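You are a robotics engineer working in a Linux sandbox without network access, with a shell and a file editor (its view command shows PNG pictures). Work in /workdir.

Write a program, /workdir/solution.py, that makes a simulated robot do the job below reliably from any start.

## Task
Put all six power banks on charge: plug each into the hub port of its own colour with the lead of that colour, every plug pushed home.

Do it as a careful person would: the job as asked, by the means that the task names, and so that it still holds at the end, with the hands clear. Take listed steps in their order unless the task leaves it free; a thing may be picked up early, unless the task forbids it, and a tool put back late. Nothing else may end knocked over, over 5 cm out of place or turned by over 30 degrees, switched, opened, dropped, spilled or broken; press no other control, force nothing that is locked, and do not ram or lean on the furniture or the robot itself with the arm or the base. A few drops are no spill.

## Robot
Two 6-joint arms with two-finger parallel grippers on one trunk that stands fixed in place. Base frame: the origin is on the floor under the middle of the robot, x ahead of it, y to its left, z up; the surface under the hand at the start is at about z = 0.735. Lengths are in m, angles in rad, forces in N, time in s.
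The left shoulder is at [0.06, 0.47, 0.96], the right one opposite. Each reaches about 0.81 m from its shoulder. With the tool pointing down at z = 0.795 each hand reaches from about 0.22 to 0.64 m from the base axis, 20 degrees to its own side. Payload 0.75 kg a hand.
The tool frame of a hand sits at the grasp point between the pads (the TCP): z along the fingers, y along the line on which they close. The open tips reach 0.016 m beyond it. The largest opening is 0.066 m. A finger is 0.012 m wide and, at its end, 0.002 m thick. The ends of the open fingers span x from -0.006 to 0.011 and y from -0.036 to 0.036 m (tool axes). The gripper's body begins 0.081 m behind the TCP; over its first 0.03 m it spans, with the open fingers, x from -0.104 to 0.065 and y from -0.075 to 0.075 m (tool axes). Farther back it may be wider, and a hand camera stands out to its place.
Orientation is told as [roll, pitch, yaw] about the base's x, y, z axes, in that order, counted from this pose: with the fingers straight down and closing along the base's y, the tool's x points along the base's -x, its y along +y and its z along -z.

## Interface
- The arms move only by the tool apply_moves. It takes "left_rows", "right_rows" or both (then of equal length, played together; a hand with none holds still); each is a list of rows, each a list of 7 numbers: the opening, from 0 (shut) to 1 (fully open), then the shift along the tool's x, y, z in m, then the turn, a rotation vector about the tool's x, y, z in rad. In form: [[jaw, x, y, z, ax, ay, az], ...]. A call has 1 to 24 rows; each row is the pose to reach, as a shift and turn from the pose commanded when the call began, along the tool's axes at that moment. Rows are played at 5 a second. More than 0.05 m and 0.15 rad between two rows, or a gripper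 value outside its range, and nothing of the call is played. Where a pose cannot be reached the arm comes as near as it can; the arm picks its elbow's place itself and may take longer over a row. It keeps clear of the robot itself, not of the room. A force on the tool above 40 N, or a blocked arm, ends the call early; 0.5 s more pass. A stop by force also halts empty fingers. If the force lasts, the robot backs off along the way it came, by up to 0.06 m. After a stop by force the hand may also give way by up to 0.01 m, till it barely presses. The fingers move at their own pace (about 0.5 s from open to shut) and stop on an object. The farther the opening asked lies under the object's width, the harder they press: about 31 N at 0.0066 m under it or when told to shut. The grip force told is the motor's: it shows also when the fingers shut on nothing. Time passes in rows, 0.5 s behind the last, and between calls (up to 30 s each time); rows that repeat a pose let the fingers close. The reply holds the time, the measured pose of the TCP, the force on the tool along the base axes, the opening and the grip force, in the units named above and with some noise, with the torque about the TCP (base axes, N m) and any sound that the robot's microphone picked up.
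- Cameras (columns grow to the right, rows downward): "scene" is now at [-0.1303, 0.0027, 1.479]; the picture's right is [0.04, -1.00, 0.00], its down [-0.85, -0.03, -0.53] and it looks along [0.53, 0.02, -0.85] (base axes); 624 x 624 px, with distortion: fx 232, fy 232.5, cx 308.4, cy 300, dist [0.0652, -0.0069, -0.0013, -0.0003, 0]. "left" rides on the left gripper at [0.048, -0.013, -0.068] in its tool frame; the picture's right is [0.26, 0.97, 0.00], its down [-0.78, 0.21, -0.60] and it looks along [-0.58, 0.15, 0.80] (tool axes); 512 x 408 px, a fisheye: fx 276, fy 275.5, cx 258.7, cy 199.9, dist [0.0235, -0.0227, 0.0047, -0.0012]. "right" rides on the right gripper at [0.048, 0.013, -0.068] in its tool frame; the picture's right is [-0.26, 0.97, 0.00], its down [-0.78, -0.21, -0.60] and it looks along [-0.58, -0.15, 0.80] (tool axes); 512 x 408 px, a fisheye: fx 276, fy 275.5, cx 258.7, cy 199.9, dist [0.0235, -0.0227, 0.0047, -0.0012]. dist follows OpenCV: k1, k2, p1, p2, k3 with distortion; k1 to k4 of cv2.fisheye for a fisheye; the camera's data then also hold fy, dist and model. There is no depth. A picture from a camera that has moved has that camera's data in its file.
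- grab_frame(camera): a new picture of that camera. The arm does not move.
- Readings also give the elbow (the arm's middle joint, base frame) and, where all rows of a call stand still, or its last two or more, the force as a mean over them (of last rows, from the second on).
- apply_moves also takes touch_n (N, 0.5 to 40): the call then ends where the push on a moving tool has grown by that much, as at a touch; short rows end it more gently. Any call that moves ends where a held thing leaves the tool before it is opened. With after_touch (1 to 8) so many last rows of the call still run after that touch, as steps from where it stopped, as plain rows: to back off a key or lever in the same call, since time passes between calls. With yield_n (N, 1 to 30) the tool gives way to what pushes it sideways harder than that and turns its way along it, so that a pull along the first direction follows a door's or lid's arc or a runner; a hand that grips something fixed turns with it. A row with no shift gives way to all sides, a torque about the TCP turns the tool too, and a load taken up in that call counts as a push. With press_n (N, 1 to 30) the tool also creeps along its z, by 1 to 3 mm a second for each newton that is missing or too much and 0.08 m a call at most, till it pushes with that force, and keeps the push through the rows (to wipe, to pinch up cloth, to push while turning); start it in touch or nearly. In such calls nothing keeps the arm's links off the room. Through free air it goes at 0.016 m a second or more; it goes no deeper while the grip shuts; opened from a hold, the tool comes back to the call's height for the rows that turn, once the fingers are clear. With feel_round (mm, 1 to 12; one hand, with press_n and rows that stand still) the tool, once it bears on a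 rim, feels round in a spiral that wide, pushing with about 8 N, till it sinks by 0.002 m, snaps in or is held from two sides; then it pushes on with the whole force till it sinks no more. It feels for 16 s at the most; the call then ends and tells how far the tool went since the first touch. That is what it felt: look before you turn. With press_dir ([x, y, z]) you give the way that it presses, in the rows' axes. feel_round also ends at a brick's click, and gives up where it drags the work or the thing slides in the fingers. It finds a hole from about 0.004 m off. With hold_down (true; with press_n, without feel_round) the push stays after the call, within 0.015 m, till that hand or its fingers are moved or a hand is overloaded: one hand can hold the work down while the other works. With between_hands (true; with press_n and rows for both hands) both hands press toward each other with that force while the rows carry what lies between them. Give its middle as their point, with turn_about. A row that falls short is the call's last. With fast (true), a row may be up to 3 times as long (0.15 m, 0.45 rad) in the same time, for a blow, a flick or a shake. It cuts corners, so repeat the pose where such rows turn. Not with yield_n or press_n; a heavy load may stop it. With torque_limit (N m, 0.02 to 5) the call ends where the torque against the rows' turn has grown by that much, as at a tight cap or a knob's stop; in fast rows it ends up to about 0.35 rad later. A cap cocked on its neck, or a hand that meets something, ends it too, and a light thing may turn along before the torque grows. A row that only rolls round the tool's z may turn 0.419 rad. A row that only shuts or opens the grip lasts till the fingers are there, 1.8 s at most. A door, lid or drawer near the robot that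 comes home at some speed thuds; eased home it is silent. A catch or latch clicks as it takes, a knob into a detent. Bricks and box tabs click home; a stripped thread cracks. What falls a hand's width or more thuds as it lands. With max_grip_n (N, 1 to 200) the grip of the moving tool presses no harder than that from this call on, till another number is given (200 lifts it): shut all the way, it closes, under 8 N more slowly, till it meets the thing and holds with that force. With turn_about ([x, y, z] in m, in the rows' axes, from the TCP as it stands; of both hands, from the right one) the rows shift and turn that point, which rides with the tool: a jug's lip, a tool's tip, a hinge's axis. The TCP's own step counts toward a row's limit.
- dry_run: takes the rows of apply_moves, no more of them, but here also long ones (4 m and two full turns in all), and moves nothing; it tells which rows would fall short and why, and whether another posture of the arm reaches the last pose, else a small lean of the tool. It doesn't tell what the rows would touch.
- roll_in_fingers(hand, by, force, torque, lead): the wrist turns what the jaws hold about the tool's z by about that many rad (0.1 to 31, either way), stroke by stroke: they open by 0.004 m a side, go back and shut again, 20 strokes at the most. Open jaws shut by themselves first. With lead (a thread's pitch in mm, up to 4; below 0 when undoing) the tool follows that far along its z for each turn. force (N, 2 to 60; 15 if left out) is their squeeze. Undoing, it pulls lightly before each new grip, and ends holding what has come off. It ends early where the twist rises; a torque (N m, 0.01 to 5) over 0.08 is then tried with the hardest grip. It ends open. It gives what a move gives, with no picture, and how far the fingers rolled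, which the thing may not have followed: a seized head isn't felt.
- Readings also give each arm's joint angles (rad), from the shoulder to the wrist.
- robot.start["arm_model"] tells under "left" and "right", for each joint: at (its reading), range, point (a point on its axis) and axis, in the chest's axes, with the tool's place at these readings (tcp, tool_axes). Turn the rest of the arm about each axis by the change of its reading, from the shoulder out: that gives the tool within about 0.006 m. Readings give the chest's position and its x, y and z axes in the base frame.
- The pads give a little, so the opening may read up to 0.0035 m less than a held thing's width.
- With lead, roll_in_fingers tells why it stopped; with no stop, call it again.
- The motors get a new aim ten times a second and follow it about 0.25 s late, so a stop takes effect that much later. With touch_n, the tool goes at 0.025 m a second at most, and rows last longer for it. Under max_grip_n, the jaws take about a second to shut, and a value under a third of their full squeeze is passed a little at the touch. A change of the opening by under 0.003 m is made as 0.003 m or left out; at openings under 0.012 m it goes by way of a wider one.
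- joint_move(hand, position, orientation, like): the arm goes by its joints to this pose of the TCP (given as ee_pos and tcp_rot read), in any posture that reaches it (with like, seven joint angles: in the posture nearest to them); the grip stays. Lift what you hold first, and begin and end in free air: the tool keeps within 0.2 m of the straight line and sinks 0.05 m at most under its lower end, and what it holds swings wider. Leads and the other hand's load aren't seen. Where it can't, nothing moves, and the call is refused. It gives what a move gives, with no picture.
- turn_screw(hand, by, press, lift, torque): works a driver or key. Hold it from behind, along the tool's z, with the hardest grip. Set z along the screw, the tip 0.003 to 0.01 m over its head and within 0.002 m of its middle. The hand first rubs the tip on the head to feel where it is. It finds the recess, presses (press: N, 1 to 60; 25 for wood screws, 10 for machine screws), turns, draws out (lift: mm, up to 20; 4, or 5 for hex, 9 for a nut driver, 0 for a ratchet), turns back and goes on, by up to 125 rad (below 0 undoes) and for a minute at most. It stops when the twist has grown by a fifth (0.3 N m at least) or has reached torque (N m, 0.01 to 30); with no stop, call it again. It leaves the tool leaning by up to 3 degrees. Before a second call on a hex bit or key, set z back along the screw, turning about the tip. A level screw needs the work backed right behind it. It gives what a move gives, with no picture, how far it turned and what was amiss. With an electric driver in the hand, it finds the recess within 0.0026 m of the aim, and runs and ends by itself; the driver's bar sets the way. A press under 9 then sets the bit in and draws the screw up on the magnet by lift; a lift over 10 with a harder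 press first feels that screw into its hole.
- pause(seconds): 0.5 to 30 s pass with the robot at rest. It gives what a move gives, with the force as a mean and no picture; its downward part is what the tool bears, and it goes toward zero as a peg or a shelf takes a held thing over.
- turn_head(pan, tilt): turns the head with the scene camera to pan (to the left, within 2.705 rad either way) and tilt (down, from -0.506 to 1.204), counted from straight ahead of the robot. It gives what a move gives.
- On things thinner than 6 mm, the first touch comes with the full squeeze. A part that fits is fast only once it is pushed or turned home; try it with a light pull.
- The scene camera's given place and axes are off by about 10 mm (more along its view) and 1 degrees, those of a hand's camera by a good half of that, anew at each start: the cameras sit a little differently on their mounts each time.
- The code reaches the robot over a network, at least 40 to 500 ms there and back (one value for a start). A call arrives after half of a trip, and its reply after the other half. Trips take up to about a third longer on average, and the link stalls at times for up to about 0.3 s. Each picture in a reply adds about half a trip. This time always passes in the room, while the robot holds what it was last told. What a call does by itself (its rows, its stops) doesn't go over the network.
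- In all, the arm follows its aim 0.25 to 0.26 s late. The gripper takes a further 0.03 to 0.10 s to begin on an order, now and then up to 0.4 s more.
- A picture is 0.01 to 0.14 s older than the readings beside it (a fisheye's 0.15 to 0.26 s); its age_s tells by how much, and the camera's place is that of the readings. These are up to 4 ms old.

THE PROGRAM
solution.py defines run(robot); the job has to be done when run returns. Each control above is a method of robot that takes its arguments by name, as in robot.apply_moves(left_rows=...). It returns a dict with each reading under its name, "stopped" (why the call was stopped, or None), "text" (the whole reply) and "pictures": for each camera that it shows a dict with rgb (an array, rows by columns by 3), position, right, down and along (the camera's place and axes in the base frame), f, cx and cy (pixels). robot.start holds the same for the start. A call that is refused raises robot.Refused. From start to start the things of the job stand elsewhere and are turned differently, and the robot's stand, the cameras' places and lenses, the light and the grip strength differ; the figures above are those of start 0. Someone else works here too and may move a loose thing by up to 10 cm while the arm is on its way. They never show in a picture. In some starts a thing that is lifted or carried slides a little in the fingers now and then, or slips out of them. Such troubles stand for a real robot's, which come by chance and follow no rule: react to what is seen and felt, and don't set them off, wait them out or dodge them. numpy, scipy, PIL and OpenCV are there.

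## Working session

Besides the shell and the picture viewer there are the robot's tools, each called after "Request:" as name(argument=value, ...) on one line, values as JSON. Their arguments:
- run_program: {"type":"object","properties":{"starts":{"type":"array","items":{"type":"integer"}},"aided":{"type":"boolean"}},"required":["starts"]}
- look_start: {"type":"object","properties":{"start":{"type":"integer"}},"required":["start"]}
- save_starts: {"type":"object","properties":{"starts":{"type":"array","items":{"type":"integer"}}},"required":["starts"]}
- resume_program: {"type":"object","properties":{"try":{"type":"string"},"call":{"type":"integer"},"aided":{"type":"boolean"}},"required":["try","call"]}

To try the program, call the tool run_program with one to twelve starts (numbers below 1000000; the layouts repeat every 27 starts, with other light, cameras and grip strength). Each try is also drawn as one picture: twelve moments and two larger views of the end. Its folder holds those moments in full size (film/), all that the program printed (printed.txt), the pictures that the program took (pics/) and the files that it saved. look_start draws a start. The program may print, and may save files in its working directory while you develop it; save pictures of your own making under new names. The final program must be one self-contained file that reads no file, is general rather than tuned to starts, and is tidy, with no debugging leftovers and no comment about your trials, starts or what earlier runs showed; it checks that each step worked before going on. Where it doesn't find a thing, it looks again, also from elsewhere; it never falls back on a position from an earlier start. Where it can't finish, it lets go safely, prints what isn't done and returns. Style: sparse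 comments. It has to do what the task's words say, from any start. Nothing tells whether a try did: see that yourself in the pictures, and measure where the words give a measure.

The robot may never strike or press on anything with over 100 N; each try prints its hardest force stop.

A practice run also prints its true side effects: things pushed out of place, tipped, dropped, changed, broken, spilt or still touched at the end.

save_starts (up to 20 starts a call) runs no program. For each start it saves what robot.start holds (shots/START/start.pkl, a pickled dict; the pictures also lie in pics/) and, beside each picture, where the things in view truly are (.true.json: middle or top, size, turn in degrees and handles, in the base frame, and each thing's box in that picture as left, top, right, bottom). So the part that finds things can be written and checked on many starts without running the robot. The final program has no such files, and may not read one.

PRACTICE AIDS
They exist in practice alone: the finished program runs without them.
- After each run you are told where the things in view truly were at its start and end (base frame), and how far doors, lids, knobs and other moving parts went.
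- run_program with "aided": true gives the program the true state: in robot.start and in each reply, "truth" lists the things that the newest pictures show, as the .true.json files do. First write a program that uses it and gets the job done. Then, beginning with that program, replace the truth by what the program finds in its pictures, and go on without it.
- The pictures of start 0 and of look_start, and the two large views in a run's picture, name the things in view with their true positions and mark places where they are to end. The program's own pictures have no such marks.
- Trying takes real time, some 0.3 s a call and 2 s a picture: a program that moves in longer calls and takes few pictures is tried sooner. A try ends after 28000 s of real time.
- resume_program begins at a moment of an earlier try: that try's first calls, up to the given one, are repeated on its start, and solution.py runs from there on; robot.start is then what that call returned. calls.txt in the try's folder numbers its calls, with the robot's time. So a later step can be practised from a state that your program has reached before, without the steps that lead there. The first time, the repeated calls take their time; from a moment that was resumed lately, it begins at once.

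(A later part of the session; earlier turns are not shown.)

```bash
cd /workdir; sed -n 255,640p src/g_job.py
```

```text
        self.fresh -= set(keys)
        self.hint.pop(key[0], None)
        guess = self.guess.get(key, put(self.station, (0, 0.3 if key[0] < 3 else -0.3, 0))[:2])
        spots = sorted(self.viewpoints(), key=lambda spot: norm(spot - guess))
        if len(keys) == 1:
            spots = [spot for spot in spots if norm(spot - (self.station @ port(mate(key)))[:2, 3]) < CORD + 0.05]
        spots, done = [guess - (0.025, 0)] + spots, []
        while spots and not self.clear_view(key) and (len(done) < 4 or not self.fresh & set(keys)):
            rank, *at = self.hint.get(key[0], (0, 0, 0))
            closer = [at + np.array(shift) for shift in ((-0.015, 0), (-0.04, 0.035), (-0.04, -0.035)) if rank > 0.15]
            closer = [spot for spot in closer if all(norm(spot - other) > 0.025 for other in done)]
            done.append(closer[0] if closer else spots.pop(0))
            self.glance(done[-1], 0.14 if closer or len(done) == 1 else 0.17, {key[0]})
        for key in set(keys) - self.fresh:
            self.seen.pop(key, None)

    # ------------------------------------------------------------ choosing the next step

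    def loose(self, colour):
        """A lead's plugs that aren't home, the left one first, so that the other stays on the side that is still free."""
        def cost(key):
            if key not in self.seen:
                return 1
            here, there = (put(inv(self.station) @ self.seen.get(k, self.seen[key]).pose, -0.02 * EX) for k in (key, mate(key)))
            return 0.25 * (here[1] < there[1]) + 0.1 * self.fails[key] + 0.07 * self.tips[key] * on_side(self.seen[key].pose)
        return sorted((key for key in KEYS if key[0] == colour and key not in self.home), key=cost)

    def queue(self):
        """The unfinished leads from left to right; one that gives much trouble waits till the others are done."""
        return sorted((colour for colour in range(6) if self.loose(colour) and self.tries[colour] < 36),
                      key=lambda colour: self.snags[colour] // 6 + self.tries[colour] // 22)

    def unplugged(self):
        """The leads that lie on the table with both ends."""
        return [colour for colour in range(6) if all(key[0] != colour for key in self.room().plugs)]

    def footprint(self, colour):
        """Points on the table where a lead lies."""
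        keys, plugs = [(colour, WIDE), (colour, NARROW)], self.room().plugs
        if plugs >= set(keys):
            return put(self.station, lattice((-0.13, PORT_Y[colour] - 0.06, 0), (0, PORT_Y[colour] + 0.01, 0), 0.015))
        poses = [self.station @ port(key) if key in plugs else self.seen[key].pose for key in keys if key in plugs or key in self.seen]
        length = 0.04 if colour in self.lines else HAIRPIN
        return np.vstack([put(X, np.outer(np.arange(0.01, -length, -0.01), EX)) for X in poses] + [self.lines.get(colour, np.zeros((0, 3)))])

    def taken(self, colour):
        return np.vstack([np.full((1, 3), 9.0)] + [self.footprint(other) for other in range(6) if other != colour])

    def movable(self):
        return [colour for colour in self.unplugged() if self.moves[colour] < MOVES - 3]

    def comes_near(self, colour, line):
        """Whether a lead may touch this line; one that hasn't been found may lie anywhere."""
        points = self.footprint(colour)
        return not len(points) or KDTree(line).query(points)[0].min() < (0.02 if colour in self.lines else 0.05)

    def in_lane(self, colour):
        """The other loose leads that lie where this one is to go."""
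        gaps = {other: box_gap(put(inv(self.station), self.footprint(other)) * (1, 1, 0), *lane(colour)) for other in self.movable()}
        return [other for other in gaps if other != colour and (gaps[other] < 0.002).any()]

    def neat(self, colour):
        """Whether both plugs of a lead lie flat, side by side and free, and not to the left of their berth."""
        keys = self.loose(colour)
        if not self.fresh >= set(keys):
            return False
        left, right = (inv(self.station) @ self.seen[key].pose for key in keys)
        flat_out = all(abs(heading(X)) < 1.45 and not on_side(X) for X in (left, right)) and (inv(right) @ left)[1, 3] > 0.02
        return flat_out and left[1, 3] < berth(colour)[1] + 0.06 and all(self.seen[key].crowd < 0.08 for key in keys)

    def off_berth(self, colour, X):
        return norm((inv(self.station) @ X)[:2, 3] - berth(colour))

    def berthed(self, colour):
        return self.neat(colour) and self.off_berth(colour, self.seen[self.loose(colour)[0]].pose) < 0.07

    def plan(self, key):
        """A plug on its side is tipped over as it is put down, each time the other way round if both ways are open."""
        X, room, taken = self.seen[key].pose, self.room(), self.taken(key[0])
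        if mate(key) in self.seen and mate(key) not in room.plugs:
            taken = np.r_[taken, put(self.seen[mate(key)].pose, PLUG_POINTS)]
        relay = lambda roll: plan_relay(self.arms, key, X, room, taken, self.laid[key], roll)
        if on_side(X):
            roll = TIP_OVER * (-1) ** self.tips[key]
            return relay(roll) or relay(-roll)
        direct = plan_direct(self.arms, key, X, room)
        cost = direct.cost + 2.2 * askew(X) if direct else np.inf
        other = relay(0) if cost > 1.2 + 1.5 * len(self.laid[key]) else None
        return other if other and other.cost + 0.3 < cost else direct

    # ------------------------------------------------------------ taking and carrying

    def approach(self, key, plan, X):
        """Brings the open hand near a plug and takes a picture."""
        grip, width = grip_pose(X, key[1], plan.tilt, plan.turned), girth(X, key[1]) + SPARE
        width = 0.04 if clearance([moved(grip, 0.012 * EZ)], 0.04, self.room(key))[0] > 0.008 else width
        self.travel(plan.arm, hover(grip), width, key)
        return shot(plan.arm, 'mid')

    def confirmed(self, key, fit):
        log(' mid %.2f %d' % (fit.share, fit.count), show(fit.pose))  #D
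        if fit.share < 0.55 or fit.count < 20:
            raise Snag(f"the {name(key)} is not where it was")
        return fit.pose

    def pick(self, key, plan, X, back=0.7):
        """Takes a plug that the hand is near, and tells its pose in the tool's axes."""
        arm, kind, width, edgewise = plan.arm, key[1], girth(X, key[1]), on_side(X)
        above = lambda height: moved(grip_pose(X, kind, plan.tilt, plan.turned, back), height * EZ)
        arm.move(above(0.024), above(0.012))
        pic = shot(arm, 'near')
        fit = fit_plug(pic, key, X, (0.003, 0.003, 0.003, 0.04, 0.05, 0.04), [X, nudged(pic, key, X)])
        log(' near %.2f %d' % (fit.share, fit.count), show(fit.pose), back)  #D
        if fit.share < 0.5 or on_side(fit.pose) != edgewise:
            raise Snag(f"lost sight of the {name(key)}")
        X = fit.pose
        arm.settle(above(0.01), 0.0015, 0.008, jaw=width + SPARE)
        arm.settle(above(0), 0.001, 0.007, step=0.005)
        log(' down', gap(above(0), arm.tool)[:3] * 1e3, arm.force)  #D
        pic = shot(arm, 'open')
        fit = fit_plug(pic, key, X, (0.0012, 0.001, 0.001, 0.02, 0.02, 0.02))
        if fit.share < 0.55:
            fit = fit_plug(pic, key, nudged(pic, key, X), (0.002, 0.001, 0.0015, 0.02, 0.02, 0.04))
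        hold = inv(arm.tool) @ righted(fit.pose if fit.share > 0.55 else X)
        arm.open_to(0)
        log(' open %.2f %d' % (fit.share, fit.count), show(hold), 'width', arm.width)  #D
        if not -0.003 < arm.width - width < -0.0002:
            raise Snag(f"missed the {name(key)}")
        self.gripped, self.grip_width = level_hold(hold, kind), arm.width
        return self.gripped

    def check_grip(self, arm, key):
        if arm.width < self.grip_width - 0.0025:
            self.guess[key] = arm.tool[:2, 3]
            raise Snag(f"the {name(key)} slipped out of the fingers")

    def carry(self, key, plan, hold):
        arm, loose = plan.arm, mate(key) not in self.home
        start = arm.tool @ hold
        way = carry_way(arm, key, hold, start, plan.goal, self.room()) or [moved(arm.tool, 0.012 * EZ)] + plan.way[1:]
        try:
            arm.move(*way[:-1], step=0.015, touch_n=GUARD)
        finally:
            self.guess[key] = arm.tool[:2, 3]
            self.lines.pop(key[0], None)
            if loose:
                self.guess[mate(key)] = towed(self.guess.get(mate(key), start[:2, 3]), [T @ hold for T in way[:-1]], key[1])
        self.check_grip(arm, key)
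        log(' carried', arm.force, arm.width)  #D

    def lay_down(self, arm, key, hold, X):
        arm.settle(moved(X @ inv(hold), 0.003 * EZ), 0.002, step=0.012)
        self.offered.discard(key)
        self.release(arm)
        self.guess[key] = X[:2, 3]

    def release(self, arm):
        arm.open_to(arm.width + 0.011)
        self.back_off(arm)

    def take_cord(self, arm, colour, stretch, grip):
        """Grips a stretch of cord; tells by how much it lay off its expected place."""
        self.travel(arm, moved(grip, 0.03 * EZ), 0.03)
        pic, grid = shot(arm, 'hover'), np.array([(a, b, 0) for a, b in product(np.linspace(-0.025, 0.025, 51), repeat=2)])
        shown = pic.lookup(cv2.GaussianBlur(cv2.dilate(pic.maps[colour], np.ones((3, 3))), (0, 0), 2), pic.pixels(stretch + grid[:, None])).mean(1)
        k = (shown - 5 * np.linalg.norm(grid, axis=1)).argmax()
        if shown[k] < 0.4:
            raise Snag(f"the {COLOURS[colour]} cord is not where it was")
        # A leaning hand keeps the cord by its lower finger; the upper one would pass over it.
        grip = moved(grip, grid[k] + grip[:3, 1] * (1, 1, 0) * np.clip(0.016 * grip[2, 1], -0.004, 0.004))
        arm.settle(moved(grip, 0.02 * EZ), 0.002, 0.01, jaw=CORD_JAW)
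        arm.move(moved(grip, (0.007 + abs(grip[2, 1]) * CORD_JAW / 2) * EZ), step=0.005)
        for depth, width in ((0.012, 0.016), (0.003, 0.008), (0.003, 0)):
            arm.sink(depth)
            arm.open_to(width)
        log('  tug shift %.0f,%.0f %.2f width %.1f' % (*grid[k, :2] * 1e3, shown[k], arm.width * 1e3), gap(grip, arm.tool)[:3] * 1e3, arm.force)  #D
        arm.move(moved(arm.tool, 0.006 * EZ))
        if not THREAD < arm.width < 0.0045:
            raise Snag(f"missed the {COLOURS[colour]} cord")
        return grid[k]

    def study(self, colour, enough=lambda: False):
        """Looks at a loose lead as a whole; gives the picture and the line of its cord."""
        keys, best = [(colour, WIDE), (colour, NARROW)], (False, 0, None, ())
        for shift in ((-0.035, 0), (-0.06, 0), (-0.05, 0.04), (-0.05, -0.04)):
            if not self.seen.keys() & keys:
                self.locate(keys)
            if not self.seen.keys() & keys:
                raise Snag(f"did not find the {COLOURS[colour]} lead")
            spot = self.footprint(colour).mean(0)[:2] + shift
            self.fresh -= set(keys)
            self.lines.pop(colour, None)
            pic = self.glance(spot, 0.17, self.unplugged())
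            plugs = [(self.seen[key].pose, key[1]) for key in keys if key in self.fresh]
            if not plugs:
                self.locate(keys)
                continue
            line, whole = lead_line(pic, colour, plugs, self.edge)
            log('  line', COLOURS[colour], len(line), whole)  #D
            SHOTS[-1]['line'] = line  #D
            if whole:
                self.lines[colour] = line
            if whole and pic.sees(pic.pixels(line[middle(line)]), 8) or enough():
                return pic, line
            best = max(best, (whole, len(line), pic, line), key=lambda view: view[:2])
        return best[2:]

    def shift(self, colour, pic, line, direct=None, waiting=()):
        """Moves a loose lead toward its berth, or first a lead that lies on it; tells whether it found a way.

        direct: a plan for plugging it in from where it lies, for the case that it can't be laid any nearer.
        """
        if len(line) < middle(line) + 5:
            return False
        others = [other for other in self.movable() if other not in (colour, *waiting)]
        top = lying_on(pic, colour, line, [other for other in others if self.comes_near(other, line)])
        if top is not None: log('NOTE', COLOURS[top], 'lies on', COLOURS[colour])  #D
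        if top is not None and self.shift(top, *self.study(top), None, (colour, *waiting)):
            return True
        before = self.queue()[:self.queue().index(colour)] if colour in self.queue() else self.queue()
        taken = np.vstack([self.taken(colour)] + [put(self.station, lattice(*lane(other), 0.015)) for other in before])
        crowd = cord_crowding([pic], line) + np.random.default_rng(sum(self.tries.values())).random(len(line)) * min(0.1 * self.misses[colour], 0.3)
        ferries = top is None and self.misses[colour] % 3 < 2
        plan = ferries and plan_ferry(self.arms, line, crowd, *places(self.arms, colour, self.room(), taken), self.room())
        key = self.loose(colour)[0]
        if direct and self.off_berth(colour, self.seen[key].pose) < (self.off_berth(colour, plan[3]) + 0.06 if plan else 0.2):
            self.bring(key, direct)
            return True
        pull = plan or self.plan_pull(colour, line[middle(line)])
        if pull:
            self.moves[colour] += 1
            self.misses[colour] += 1
            self.ferry(colour, line, *plan) if plan else self.bring(*pull)
            self.misses[colour] = 0
        return bool(pull)

    def plan_pull(self, colour, bend):
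        """The plug by which to pull a lead a little way, and the plan for it."""
        poses = {key: self.seen[key].pose for key in self.loose(colour) if key in self.fresh}
        plans = [(key, plan_draw(self.arms, key, X, poses.get(mate(key), X), bend, self.room(), self.taken(colour))) for key, X in poses.items()]
        plans = [(key, plan) for key, plan in plans if plan and not on_side(poses[key]) and self.seen[key].crowd < 0.15]
        for key, plan in plans: log('NOTE draw', name(key), '%.2f %.2f' % (plan.cost, self.seen[key].crowd), (plan.goal - poses[key])[:2, 3] * 1e3, 'bend', bend * 1e3)  #D
        return min(plans, key=lambda pull: pull[1].cost + 10 * self.seen[pull[0]].crowd + self.fails[pull[0]], default=None)

    def ferry(self, colour, line, arm, i, way, spot):
        log('FERRY', COLOURS[colour], arm.hand, i, (inv(self.station) @ spot)[:2, 3] * 1e3, '%.0f' % (heading(inv(self.station) @ spot) / DEG))  #D
        self.take_cord(arm, colour, line[i - 8:i + 9], way[0])
        self.lines.pop(colour, None)
        arm.move(moved(arm.tool, gap(*way[:2])[:3]), way[2], step=0.015, touch_n=GUARD)
        log('  lifted', gap(*way[:2])[:3] * 1e3, arm.force)  #D
        arm.move(way[3], step=0.02, rest=3)
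        arm.move(*way[4:], step=0.01)
        slipped = arm.width < THREAD
        self.release(arm)
        self.last = (colour, WIDE)  #D
        for key, y in (((colour, WIDE), 0.028), ((colour, NARROW), -0.028)):
            self.seen[key], self.guess[key], self.fails[key] = Sighting(spot @ pose(y * EY), 0, 0), put(spot, y * EY)[:2], 0
            self.fresh.discard(key)
            self.laid[key].clear()
        if slipped:
            raise Snag(f"the {COLOURS[colour]} lead slipped out of the fingers")
        self.landings[colour] += self.off_berth(colour, spot) < 0.05

    def find_cord(self, key):
        """Pictures of a lead, its cord's line from this plug's end on, and how many points at the start are only guessed."""
        colour, kind = key
        from_mate = mate(key) in self.home and (key not in self.fresh or self.tugs[key] % 2)
        if from_mate:
            X = self.station @ port(mate(key))
            starts, ways = [boot_end(X, 1 - kind)], [-X[:3, 0]]
            front = put(self.station, (-0.06, port(mate(key))[1, 3], 0))[:2]
            spot = front + np.clip((self.guess.get(key, front) - front) / 2, -0.05, 0.05)
        elif key in self.fresh:
            X = self.seen[key].pose
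            starts, ways, spot = [boot_end(X, kind)], [-X[:3, 0]], put(X, -0.08 * EX)[:2]
        elif colour in self.hint:
            spot = np.array(self.hint[colour][1:])
            ways = [rot(a * EZ)[0] for a in np.arange(24) * 15 * DEG]
            starts = [np.r_[spot, CORD_Z] + 0.015 * way for way in ways]
        else:
            raise Snag(f"did not find the {name(key)}")
        spot = spot + np.random.default_rng(self.tugs[key]).uniform(-0.01, 0.01, 2) * min(self.tugs[key] - 1, 3)
        pics = [self.view(spot + shift, 0.17, 'cord') for shift in ((-0.02, 0.055), (0.02, 0), (-0.02, -0.055), (-0.06, 0))]
        line = follow_cord(pics, colour, starts, ways, CORD if from_mate else 0.7 * CORD, self.edge)
        log('  cord', 'from mate' * from_mate, len(line), put(inv(self.station), line[::5]).round(3).tolist())  #D
        if len(line) < (32 if from_mate and self.tugs[key] < 4 else 8):
            raise Snag(f"could not follow the {COLOURS[colour]} cord")
        if not from_mate:
            return pics, line, 0
        guessed = round(CORD / LINK) + 1 - len(line)
        return pics, np.r_[line, line[-1] + np.outer(np.arange(1, guessed + 1), (line[-1] - line[-4]) * (1, 1, 0) / 3)][::-1], guessed

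    def tug(self, key):
        """Draws a plug that can't be gripped out into the open, by its cord."""
        self.tugs[key] += 1
        pics, line, guessed = self.find_cord(key)
        crowd = cord_crowding(pics, line) + np.random.default_rng(self.tugs[key]).random(len(line)) * min(0.3 * (self.tugs[key] - 1), 1)
        crowd[:guessed + 1] = np.inf
        plan = plan_tug(self.arms, key, line, self.room(), self.taken(key[0]), crowd)
        if plan is None:
            raise Snag(f"found no grip on the {COLOURS[key[0]]} cord")
        arm, i, way = plan
        log('TUG', name(key), arm.hand, i, show(inv(self.station) @ way[0]), 'by', (way[-1] - way[0])[:3, 3] * 1e3)  #D
        shift = self.take_cord(arm, key[0], line[max(i - 3, 0):i + 4], way[0])
        way = [moved(T, shift) for T in way]
        arm.move(*way[1:], step=0.006, touch_n=GUARD)
        shot(arm, 'tugged')  #D
        self.release(arm)
        self.guess[key] = line[0, :2] + (way[-1] - way[0])[:2, 3]
        self.fails[key] = 0

    # ------------------------------------------------------------ plugging in

    def fit_hold(self, pic, arm, key, hold):
        """The plug's pose between the pads; where it doesn't fit well, a wider search shows whether it has slid."""
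        X, last, hidden = arm.tool @ self.gripped, arm.tool @ hold, pic.hidden
        pic.hidden = finger_shadow(pic, arm.mount, arm.width, 0, (np.sign(arm.mount[1, 3]),))
        fit = kept = fit_plug(pic, key, X, (0.0012, 0.0003, 0.0012, 0.01, 0.05, 0.01), [last])
        if kept.share < 0.72:
            pivot = last @ pose(-0.7 * BODY[key[1]][0] * EX)
            starts = [pivot @ twist((x, 0, z, 0, pitch, 0)) @ inv(pivot) @ last for x, z, pitch in SLIPS]
            slid = fit_plug(pic, key, X, (0.004, 0.0003, 0.003, 0.01, 0.2, 0.01), starts)
            if slid.merit > kept.merit + 6:
                fit, self.gripped = slid, level_hold(inv(arm.tool) @ slid.pose, key[1])
        pic.hidden = hidden
        self.holdinfo = 'p %d %.2f%s' % (fit.count, fit.share, ' SLID(%.2f)' % kept.share * (fit is not kept))  #D
        if fit.share < 0.38:
            raise Turned(f"the {name(key)} has turned in the fingers")
        return inv(arm.tool) @ fit.pose if fit.share > 0.45 else hold

    def fit_port(self, pic, key, S, rough):
        """The station's pose and the port's; a pose that was seen just before stands where the hand hides too much."""
        self.hide_plugs(pic, S, self.room(key).plugs, 0.002)
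        sigma, fits = np.repeat((0.008, 0.015) if rough else (0.003, 0.006), 3), []
        for spread, searched in ((1, False), (1, True), (2.5, True)):
            fits.append(self.fit_station(pic, S, S @ port(key), spread * sigma, searched))
            fit = max(fits, key=lambda fit: fit.merit)
            if fit.share > 0.7 and (searched or not rough):
                break
        self.portinfo = 's %d %.2f' % (fit.count, fit.share)  #D
        shift = self.bank_shift
        if fit.share > 0.5 and fit.count >= np.interp(fit.share, (0.6, 0.9), (24, 14 if rough else 8)):
            S, shift = fit.pose, shift + fit.slack
        elif rough:
            log(self.portinfo)  #D
            raise Hidden("could not make out the port")
        else: self.portinfo += ' WEAK'  #D
        return S, S @ port(key) @ pose(shift[key[0]] * (key[1] == NARROW) * EY)

    def fit_seated(self, pic, key):
        """The fit of a plug in its port, and its pose in the port's axes."""
        hidden = pic.hidden.copy()
        self.hide_plugs(pic, self.station, [key], 0.003)
        S, P = self.fit_port(pic, key, self.station, True)
        self.follow_hub(S, key)
        others = cv2.erode((np.delete(pic.maps, [key[0], WHITE], 0).max(0) > 0.5).astype(np.uint8), np.ones((3, 3)))
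        pic.hidden = hidden | (cv2.dilate(others, np.ones((7, 7))) > 0)
        fit = fit_plug(pic, key, P, (0.005, 0.0005, 0.0005, 0.02, 0.04, 0.03), [P @ pose(-t * EX) for t in (0, 0.003, 0.006)], True)
        if fit.share < 0.75:
            starts = [P @ twist((-0.004, 0, 0, 0, pitch, yaw)) for pitch in (-0.25, -0.1, 0.1) for yaw in (-0.24, -0.12, 0, 0.12, 0.24)]
            askew = fit_plug(pic, key, P, (0.005, 0.001, 0.001, 0.05, 0.12, 0.15), starts, True)
            fit = askew if askew.merit > fit.merit + 8 else fit
        log('  seat', self.portinfo, 'p %d %.2f' % (fit.count, fit.share), show(inv(P) @ fit.pose))  #D
        return fit, inv(P) @ fit.pose

    def follow_hub(self, S, key):
        """Shifts the station's pose toward a new sight of it; small differences are mostly the arm's own error."""
        old, new = self.station @ port(key), S @ port(key)
        T = between(old, new, np.interp(norm(gap(old, new)[:2]), (0.005, 0.015), (0.25, 0.85)))
        self.station = flat(*T[:2, 3], TABLE + port(key)[2, 3], heading(T)) @ inv(port(key))

    def sight(self, arm, key, hold, S, tag, rough=False):
        """The plug's pose in the hand, the station's pose and the port's, all from one picture."""
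        self.check_grip(arm, key)
        pic = shot(arm, tag, 1)
        hold = self.fit_hold(pic, arm, key, hold)
        pic.hidden |= plug_outline(pic, arm.tool @ hold, key[1], grow=1)
        S, P = self.fit_port(pic, key, S, rough)
        log('  %-5s' % tag, self.holdinfo, self.portinfo, 'hold', hold[:3, 3] * 1e3, '%.1f' % (np.arctan2(hold[2, 0], -hold[0, 0]) / DEG), 'tip', show(inv(P) @ arm.tool @ hold @ pose(BLADE[key[1]][0] * EX)))  #D
        return hold, S, P

    def stroke(self, arm, aim, axis):
        """Backs off and comes up to a commanded pose in one even move, so that the joints' friction repeats."""
        back = moved(aim, -STAND_OFF * axis)
        arm.play(steps(arm.aim, back, 0.01, 0.05) + [back] + steps(back, aim, 0.004, 1) + [aim])
```

```bash
cd /workdir; cat src/b_hand.py src/e_room.py src/d_arm.py; cat t_hook.py
```

```text
# ---------------------------------------------------------------- the fingers as their own camera sees them

TIP = 0.016


def finger_corner(width, side, which, z):
    """A point at height z on a long edge of a finger, in the tool's axes."""
    d = TIP - z
    x = -0.0049 - 0.36 * d if which.startswith("front") else 0.0049 + 0.2 * d
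    out = 0.0017 + 0.443 * d if which.endswith("out") else 0.1 * d
    return np.array([x, side * (width / 2 + out), z])


def finger_edges(width, M):
    E, dark = Edges(), (-0.33, -0.33, -0.33)
    for side in (1, -1):
        at = lambda which, z: finger_corner(width, side, which, z)
        if side * inv(M)[1, 3] < width / 2 - 0.003:
            E.add(at("front", 0.014), at("front", -0.035), 25, -EX, dark, 1)
            E.add(at("front", TIP) + 0.0015 * EX, at("back", TIP) - 0.0015 * EX, 8, EZ, dark, 1)
        E.add(at("back out", 0.014), at("back out", -0.022), 20, (1, side, 0), dark, 1)
    return E.array()


def finger_shadow(pic, mount, width, grow, sides=(1, -1)):
    """The pixels that the fingers cover."""
    mask = np.zeros((pic.h, pic.w), np.uint8)
    profile = ((-0.02, -0.026), (0.013, -0.026), (0.02, -0.033), (0.024, -0.042), (0.023, -0.05), (0.016, -0.06), (-0.033, -0.062))
    for side in sides:
        blade = [finger_corner(width, side, w, z) for w in ("front", "back", "back out", "front out") for z in (TIP, -0.03)]
        root = [(x, side * (width / 2 + out), z) for x, z in profile for out in (0.1 * (TIP - z), 0.028)]
        for corners in (np.array(blade), np.array(root)):
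            t = np.linspace(0, 1, 21)[:, None, None, None]
            P = put(inv(mount), (corners[:, None] * t + corners[None] * (1 - t)).reshape(-1, 3))
            shown = (P[:, 2] > 0.002) & (np.linalg.norm(P, axis=1) > 0.03)
            outline = cv2.convexHull(np.rint(8 * pic.project(P[shown])).astype(np.int32))
            cv2.fillConvexPoly(mask, outline, 1, shift=3)
    return cv2.dilate(mask, cv2.getStructuringElement(cv2.MORPH_ELLIPSE, (2 * grow + 1,) * 2)) > 0


def on_fingers(pic, mount, width):
    """For each colour, how much of it lies across the fingers' backs, as a cord does that a finger has hooked."""
    backs = [np.linspace(finger_corner(width, side, "back", z), finger_corner(width, side, "back out", z), 6)[2:5]
             for side in (1, -1) for z in np.linspace(0.012, -0.025, 50)]
    uv = pic.project(put(inv(mount), backs))
    return (pic.lookup(pic.maps, uv) * pic.inside(uv)).min(-1).sum(-1)


def fit_mount(shots, told):
    """The camera's true pose in the tool's axes, from pictures of the fingers at several openings."""
    probes = []
    for pic, width in shots:
        dark = ramp(pic.rgb.max(-1), 110, 80).astype(np.float32)
        within, beside = [], []
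        for side in (1, -1):
            for z in (0.014, 0.01, 0.005, 0, -0.008, -0.016, -0.024):
                f, b, c = (finger_corner(width, side, w, z) for w in ("front", "back", "back out"))
                within += [f + 0.001 * EX, b, 0.9 * c + 0.1 * b]
                beside += [f - (0.002, side * 0.002, 0), c + (0.002, side * 0.003, 0)]
            beside += [(x, side * width / 2, 0.0205) for x in (-0.005, 0, 0.005)]
        probes.append((pic, {k: cv2.GaussianBlur(dark, (0, 0), k) for k in (8, 4, 2)}, np.array(within), np.array(beside)))

    def score(T, k):
        return sum(pic.lookup(dark[k], pic.project(put_all(T, a))).mean(1) - pic.lookup(dark[k], pic.project(put_all(T, b))).mean(1)
                   for pic, dark, a, b in probes)

    sigma = np.r_[[0.009] * 3, [0.011] * 3]
    rough, _ = search(score, inv(told), pose(), sigma, (8, 8, 4, 4, 2, 2), 600)
    views = [(pic, pose(), lambda M, w=width: finger_edges(w, M)) for pic, width in shots]
    return Fit(views, inv(told), pose(), sigma, (8, 5, 3, 2, 1.5), start=rough, groups=1, grow=0.2)


# ---------------------------------------------------------------- room for the hand

HUB = (((0, -0.186, -0.02), (0.161, 0.186, 0.057)), ((0.04, -0.18, 0.05), (0.161, 0.18, 0.092)))
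PLATFORM = ((-1, -1, 0.6), (0.171, 1, 0.83))
BALLS = np.array([(x, side * y, z, radius) for side in (1, -1) for x, y, z, radius in (
    (0.005, 0.034, 0.01, 0.009), (0.001, 0.034, -0.02, 0.022), (0.009, 0.045, -0.051, 0.024), (0.004, 0.06, -0.086, 0.022),
    (0.053, 0.012, -0.082, 0.013), (-0.085, 0, -0.1, 0.03), (0, 0, -0.14, 0.04))])
Room = namedtuple("Room", "station plugs edge")


def lattice(lo, hi, spacing):
    return np.stack(np.meshgrid(*(np.linspace(a, b, int((b - a) / spacing) + 2) for a, b in zip(lo, hi))), -1).reshape(-1, 3)


def hand_points(width):
    """Points on the fingers, and points on the rest of the hand, in the tool's axes."""
    fingers = [finger_corner(width, side, which, z) for side in (1, -1) for which in ("front", "back", "front out", "back out")
               for z in np.linspace(TIP, -0.03, 6)]
    roots = lattice((-0.025, -width / 2 - 0.028, -0.06), (0.024, width / 2 + 0.028, -0.035), 0.02)
    bar = lattice((-0.04, -0.075, -0.15), (0.04, 0.075, -0.081), 0.03)
    spine = lattice((-0.104, -0.035, -0.17), (0.07, 0.035, -0.081), 0.035)
    camera = lattice((0.035, -0.035, -0.08), (0.07, 0.035, -0.06), 0.025)
    return np.array(fingers), np.vstack([roots, bar, spine, camera])


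def box_gap(P, lo, hi):
    return np.linalg.norm(np.maximum(np.maximum(lo - P, P - hi), 0), axis=-1) + np.minimum(np.maximum(lo - P, P - hi).max(-1), 0)


def body_gap(poses):
    """For each tool pose, the distance of the fully open hand from the robot's platform and the feet of its arms."""
    P = put_all(poses, BALLS[:, :3])
    foot = np.hypot(P[..., 0] - 0.06, abs(P[..., 1]) - 0.47) - np.interp(P[..., 2], (0.855, 0.96), (0.115, 0.065))
    return (np.minimum(box_gap(P, *PLATFORM), foot) - BALLS[:, 3]).min(1)


def plug_box(key):
    """The room that a plug in its port takes, down to what lies under it."""
    (x, y, z), (length, width, height) = port(key)[:3, 3], BODY[key[1]]
    return (x - length - BOOT[0] - 0.008, y - width / 2, z - 0.04), (x, y + width / 2, z + height / 2)


def clearance(poses, width, room):
    """For each tool pose, the hand's distance from the hub and its plugs, and but for the fingers from the table."""
    fingers, rest = (put_all(np.array(poses), P) for P in hand_points(width))
    points = np.concatenate([fingers, rest], 1)
    local = put(inv(room.station), points)
    gaps = [box_gap(local, *box).min(1) for box in HUB + tuple(map(plug_box, room.plugs))]
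    return np.min(gaps + [rest[..., 2].min(1) - TABLE], 0)


# ---------------------------------------------------------------- the arms

JOINTS = [0, 1, 3, 4, 5, 6]
FULL = 0.066
STIFFNESS = np.array([72, 240, 225, 58, 124, 10.0])


def between(A, B, t):
    return pose(A[:3, 3] + t * (B[:3, 3] - A[:3, 3]), A[:3, :3] @ rot(t * rotvec(A[:3, :3].T @ B[:3, :3])))


def steps(A, B, shift, turn):
    d = untwist(inv(A) @ B)
    n = int(max(1, np.ceil(norm(d[:3]) / shift), np.ceil(norm(d[3:]) / turn)))
    return [between(A, B, (k + 1) / n) for k in range(n)]


def gap(A, B):
    """The shift and the turn from one pose to another, along the base's axes."""
    return np.r_[B[:3, 3] - A[:3, 3], rotvec(B[:3, :3] @ A[:3, :3].T)]


def upright(p, yaw=0.0, tilt=0.0):
    """A tool pose with the fingers pointing down, leaning forward by `tilt`."""
    return pose(p, rot((0, 0, yaw)) @ rot((0, -tilt, 0)) @ DOWN)


def trace(poses, shift, turn):
    return [T for A, B in zip(poses, poses[1:]) for T in steps(A, B, shift, turn)]


class Snag(Exception):
    """A step did not work."""


class Turned(Snag):
    """A plug has swung round between the pads."""


class Hidden(Snag):
    """A picture shows too little of the hub."""


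class Arm:
    """One arm.  Poses given to it are true ones; `skew` and `shift` tell how its readings differ from them."""

    def __init__(self, robot, hand):
        self.robot, self.hand, self.side = robot, hand, 1 if hand == "left" else -1
        start = robot.start
        model = start["arm_model"][hand]
        chest = pose(start["chest position"], np.array(start["chest axes"]).T)
        self.zero, self.range = np.array(model["at"])[JOINTS], np.array(model["range"])[JOINTS]
        self.points = put(chest, np.array(model["point"])[JOINTS])
        self.axes = np.array(model["axis"])[JOINTS] @ chest[:3, :3].T
        self.axes /= np.linalg.norm(self.axes, axis=1, keepdims=True)
        self.rest = chest @ pose(model["tcp"], Rotation.from_matrix(np.array(model["tool_axes"]).T).as_matrix())
        self.skew, self.shift, self.mount, self.jaw = np.eye(3), np.zeros(3), None, 1.0
        # By how much each joint trails its command when it last went down (row 0) or up (row 1).
        self.lags = np.array([[3, 26, 9, 0, 0, 0], [-4, 4, 0, 0, 0, 0]]) * 1e-3
        self.snaps, self.other = 0, None
        self.note(start)
        self.aim, self.lag, self.adrift = self.read, np.zeros(6), False

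    def reading(self, reply):
        return pose(reply[self.hand + "_ee_pos"], Rotation.from_euler("xyz", reply[self.hand + "_tcp_rot"]).as_matrix() @ DOWN)

    def note(self, reply):
        of = lambda name: reply[self.hand + "_" + name]
        self.read, self.width = self.reading(reply), of("width")
        self.snaps += "snap" in reply.get("text", "")
        self.force = np.array(reply.get(self.hand + "_mean force", of("ft_force")))
        q = np.array(of("joint angles"))[JOINTS]
        T, J = self.forward(q)
        weight = np.repeat([100.0, 3.0], 3)
        self.q = q + np.linalg.solve(J.T @ (weight[:, None] * J) + np.eye(6), J.T @ (weight * gap(T, self.read)))

    @property
    def tool(self):
        return pose(self.read[:3, 3] + self.shift, self.skew @ self.read[:3, :3])

    def as_read(self, T):
        return pose(T[:3, 3] - self.shift, self.skew.T @ T[:3, :3])

    def forward(self, q):
        """The tool's pose at these joint angles, and its Jacobian."""
        T, axes, points = np.eye(4), [], []
        for angle, point, axis in zip(q - self.zero, self.points, self.axes):
            axes.append(T[:3, :3] @ axis)
            points.append(put(T, point))
            R = rot(axis * angle)
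            T = T @ pose(point - R @ point, R)
        T = T @ self.rest
        return T, np.vstack([np.cross(axes, T[:3, 3] - np.array(points)).T, np.array(axes).T])

    def solve(self, goal, q):
        """Joint angles near q for a pose as read, and whether they reach it."""
        for _ in range(25):
            T, J = self.forward(q)
            miss = gap(T, goal)
            if norm(miss) < 2e-5:
                break
            step = np.linalg.solve(J.T @ J + 1e-5 * np.eye(6), J.T @ miss)
            q = np.clip(q + step / max(1, norm(step) / 0.4), *self.range.T)
        return q, norm(miss) < 1e-3

    def strain(self, poses):
        """How near each pose takes the arm to its limits: 0 at ease, 1 at a limit, at the robot's body or where the wrist would flip."""
        T, read = np.array(poses), np.array(poses)
        read[:, :3, :3], read[:, :3, 3] = self.skew.T @ T[:, :3, :3], T[:, :3, 3] - self.shift
        R, shoulder, elbow, wrist = read[:, :3, :3], *self.points[[1, 2, 4]]
        w = read[:, :3, 3] - norm(self.rest[:3, 3] - wrist) * R[:, :, 2] - shoulder
        a, b, d = norm(elbow - shoulder), norm(wrist - elbow), np.linalg.norm(w, axis=1)
        rise = np.arcsin(w[:, 2] / d)
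        upper = rise + np.arccos(np.clip((a * a + d * d - b * b) / (2 * a * d), -1, 1))
        fore = rise - np.arccos(np.clip((b * b + d * d - a * a) / (2 * b * d), -1, 1))
        F = Rotation.from_euler("ZY", np.c_[np.arctan2(w[:, 1], w[:, 0]), -fore]).as_matrix()
        M = F.transpose(0, 2, 1) @ R[:, :, ::-1] * (1, 1, -1)
        twisted, bent, rolled = np.arctan2(M[:, 1, 0], -M[:, 2, 0]), np.arccos(np.clip(M[:, 0, 0], -1, 1)), np.arctan2(M[:, 0, 1], M[:, 0, 2])
        limits = ((d, a + b - 0.07, a + b - 0.006), (d, 0.2, 0.12), (upper, 0.3, 0.17), (bent, 0.5, 0.15), (bent, 1.9, 2.15),
                  (abs(twisted), 1.3, 2.5), (abs(rolled), 2.6, 2.97), (np.minimum(body_gap(T), body_gap(read)), 0.02, 0.004))
        return np.max([np.maximum((value - easy) / (end - easy), 0) for value, easy, end in limits], 0)

    def rows(self, aims, jaw):
        return [[float(jaw), *map(float, untwist(inv(self.aim) @ T))] for T in aims]

    def play(self, aims, jaw=None, **how):
        """Plays commanded poses, held off the robot's body, where the robot would alter them without telling."""
        self.jaw = self.jaw if jaw is None else min(1.0, jaw / FULL)
        for _ in range(2):
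            aims = [moved(T, shift * EX) for T, shift in zip(aims, np.clip(0.004 - body_gap(np.array(aims)), 0, 0.005))]
        aims = trace([self.aim] + aims, 0.048, 0.145)
        for k in range(0, len(aims), 24):
            part = aims[k:k + 24]
            reply = self.robot.apply_moves(**{self.hand + "_rows": self.rows(part, self.jaw)}, **how)
            self.reply = reply  #D
            self.note(reply)
            if reply["stopped"]:
                self.other.note(reply)
                self.other.halt()
            if reply["stopped"] or "out of reach" in reply["text"]:
                self.halt()
                log('   SHORT', txt(self))  #D
                raise Snag(f"the {self.hand} hand was stopped")
            self.aim = part[-1]
            self.lag = self.q - self.solve(self.aim, self.q)[0]

    def halt(self):
        """After a stop the robot's own aim is only roughly known, till the next move by the joints."""
        self.aim, self.lag, self.adrift = self.read, np.zeros(6), True

    def move(self, *goals, jaw=None, step=0.03, rest=1, **how):
        """Goes through the poses in straight lines, each joint's command leading by what its friction takes."""
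        path = trace([self.read] + [self.as_read(G) for G in goals], step, 3.5 * step)
        q, q0, lag, way, aims = self.q, self.q, self.lag, np.full(6, -1), []
        anchor = q
        for T in path:
            q = self.solve(T, q)[0]
            going = abs(q - anchor) > 6e-4
            way, anchor = np.where(going, q > anchor, way), np.where(going, q, anchor)
            lag = np.where(way < 0, lag, self.lags[way, range(6)])
            aims.append(self.forward(q - lag)[0])
        self.play(aims + aims[-1:] * rest, jaw, **how)
        for j in np.flatnonzero(way[:3] >= 0):
            change = 0.7 * np.clip(self.lag[j] - lag[j], -0.02, 0.02)
            self.lags[way[j], j] += change
            self.lags[1 - way[j], j] += change * ramp(norm(q - q0), 0.03, 0.3) * 0.5
        self.lags[0] = np.maximum(self.lags[0], self.lags[1])

    def settle(self, goal, within, blocked=1.0, **how):
        """Goes to a pose, a second time if need be; a hand that comes to rest on something takes its weight off again."""
        for _ in range(2):
            self.move(goal, **how)
            miss = norm(self.tool[:3, 3] - goal[:3, 3])
            if miss > blocked:
                raise Snag(f"something is in the way of the {self.hand} hand")
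            if self.force[2] > 11:
                return self.move(moved(self.tool, 0.0007 * EZ))
            if miss < within:
                return

    def sink(self, depth):
        """Goes on down in small steps till the fingertips bear on something, but only lightly."""
        for _ in range(round(depth / 0.0015) * (self.force[2] < 9)):
            height = self.read[2, 3]
            self.play([moved(self.aim, -0.0015 * EZ)] * 2)
            if self.force[2] > (6.5 if height - self.read[2, 3] < 0.0006 else 11):
                break
        for _ in range(4):
            if self.force[2] > 11.5:
                self.play([moved(self.aim, 0.0008 * EZ)] * 2)

    def lean(self, T, force, lag):
        """Commands a pose as read, with the soft joints wound up so that the fingertips push with this force."""
        q = self.solve(T, self.q)[0]
        wound = self.forward(q)[1].T @ np.r_[force, np.cross(T[:3, :3] @ (0.013 * EZ), force)] / STIFFNESS - lag
        aim = self.forward(q + wound / max(1, abs(wound).max() / 0.119))[0]
        self.play(steps(self.aim, aim, 0.004, 1) + [aim] * 2)

    def swing(self, goal):
        """Goes by the joints through free air, into the posture that the arm began in."""
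        T = self.as_read(goal)
        angles = Rotation.from_matrix(T[:3, :3] @ DOWN).as_euler("xyz")
        like = np.insert(self.solve(T, self.zero)[0], 2, 0.0)
        self.note(self.robot.joint_move(hand=self.hand, position=T[:3, 3].tolist(), orientation=angles.tolist(), like=like.tolist()))
        self.aim, self.adrift = T, False
        self.lag = self.q - self.solve(T, self.q)[0]

    def open_to(self, width, **how):
        self.play([self.aim] * 2, width, **how)

    def look(self, margin=2):
        reply = self.robot.grab_frame(camera=self.hand)
        self.snaps += "snap" in reply["text"]
        pic = Picture(reply["pictures"][self.hand])
        if self.mount is not None:
            pic.cam = self.tool @ self.mount
            pic.hidden = finger_shadow(pic, self.mount, self.width, margin)
        return pic
from dev import *
res=[]
for run in sys.argv[1:]:
    for r in sorted(glob.glob('/workdir/runs/'+run+'*')):
        try: S=shots(r)
        except Exception as e: continue
        for n,d in S.items():
            if d['tag'] in ('near','open','tugged','al0'):
                p=getpic(d); h=on_fingers(p,d['mount'],d['width']); del d['rgb']
                res.append((os.path.basename(r),n,d['tag'],h,d['home']))
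pickle.dump(res,open('tmp/hook_%s.pkl'%sys.argv[1],'wb'))
```

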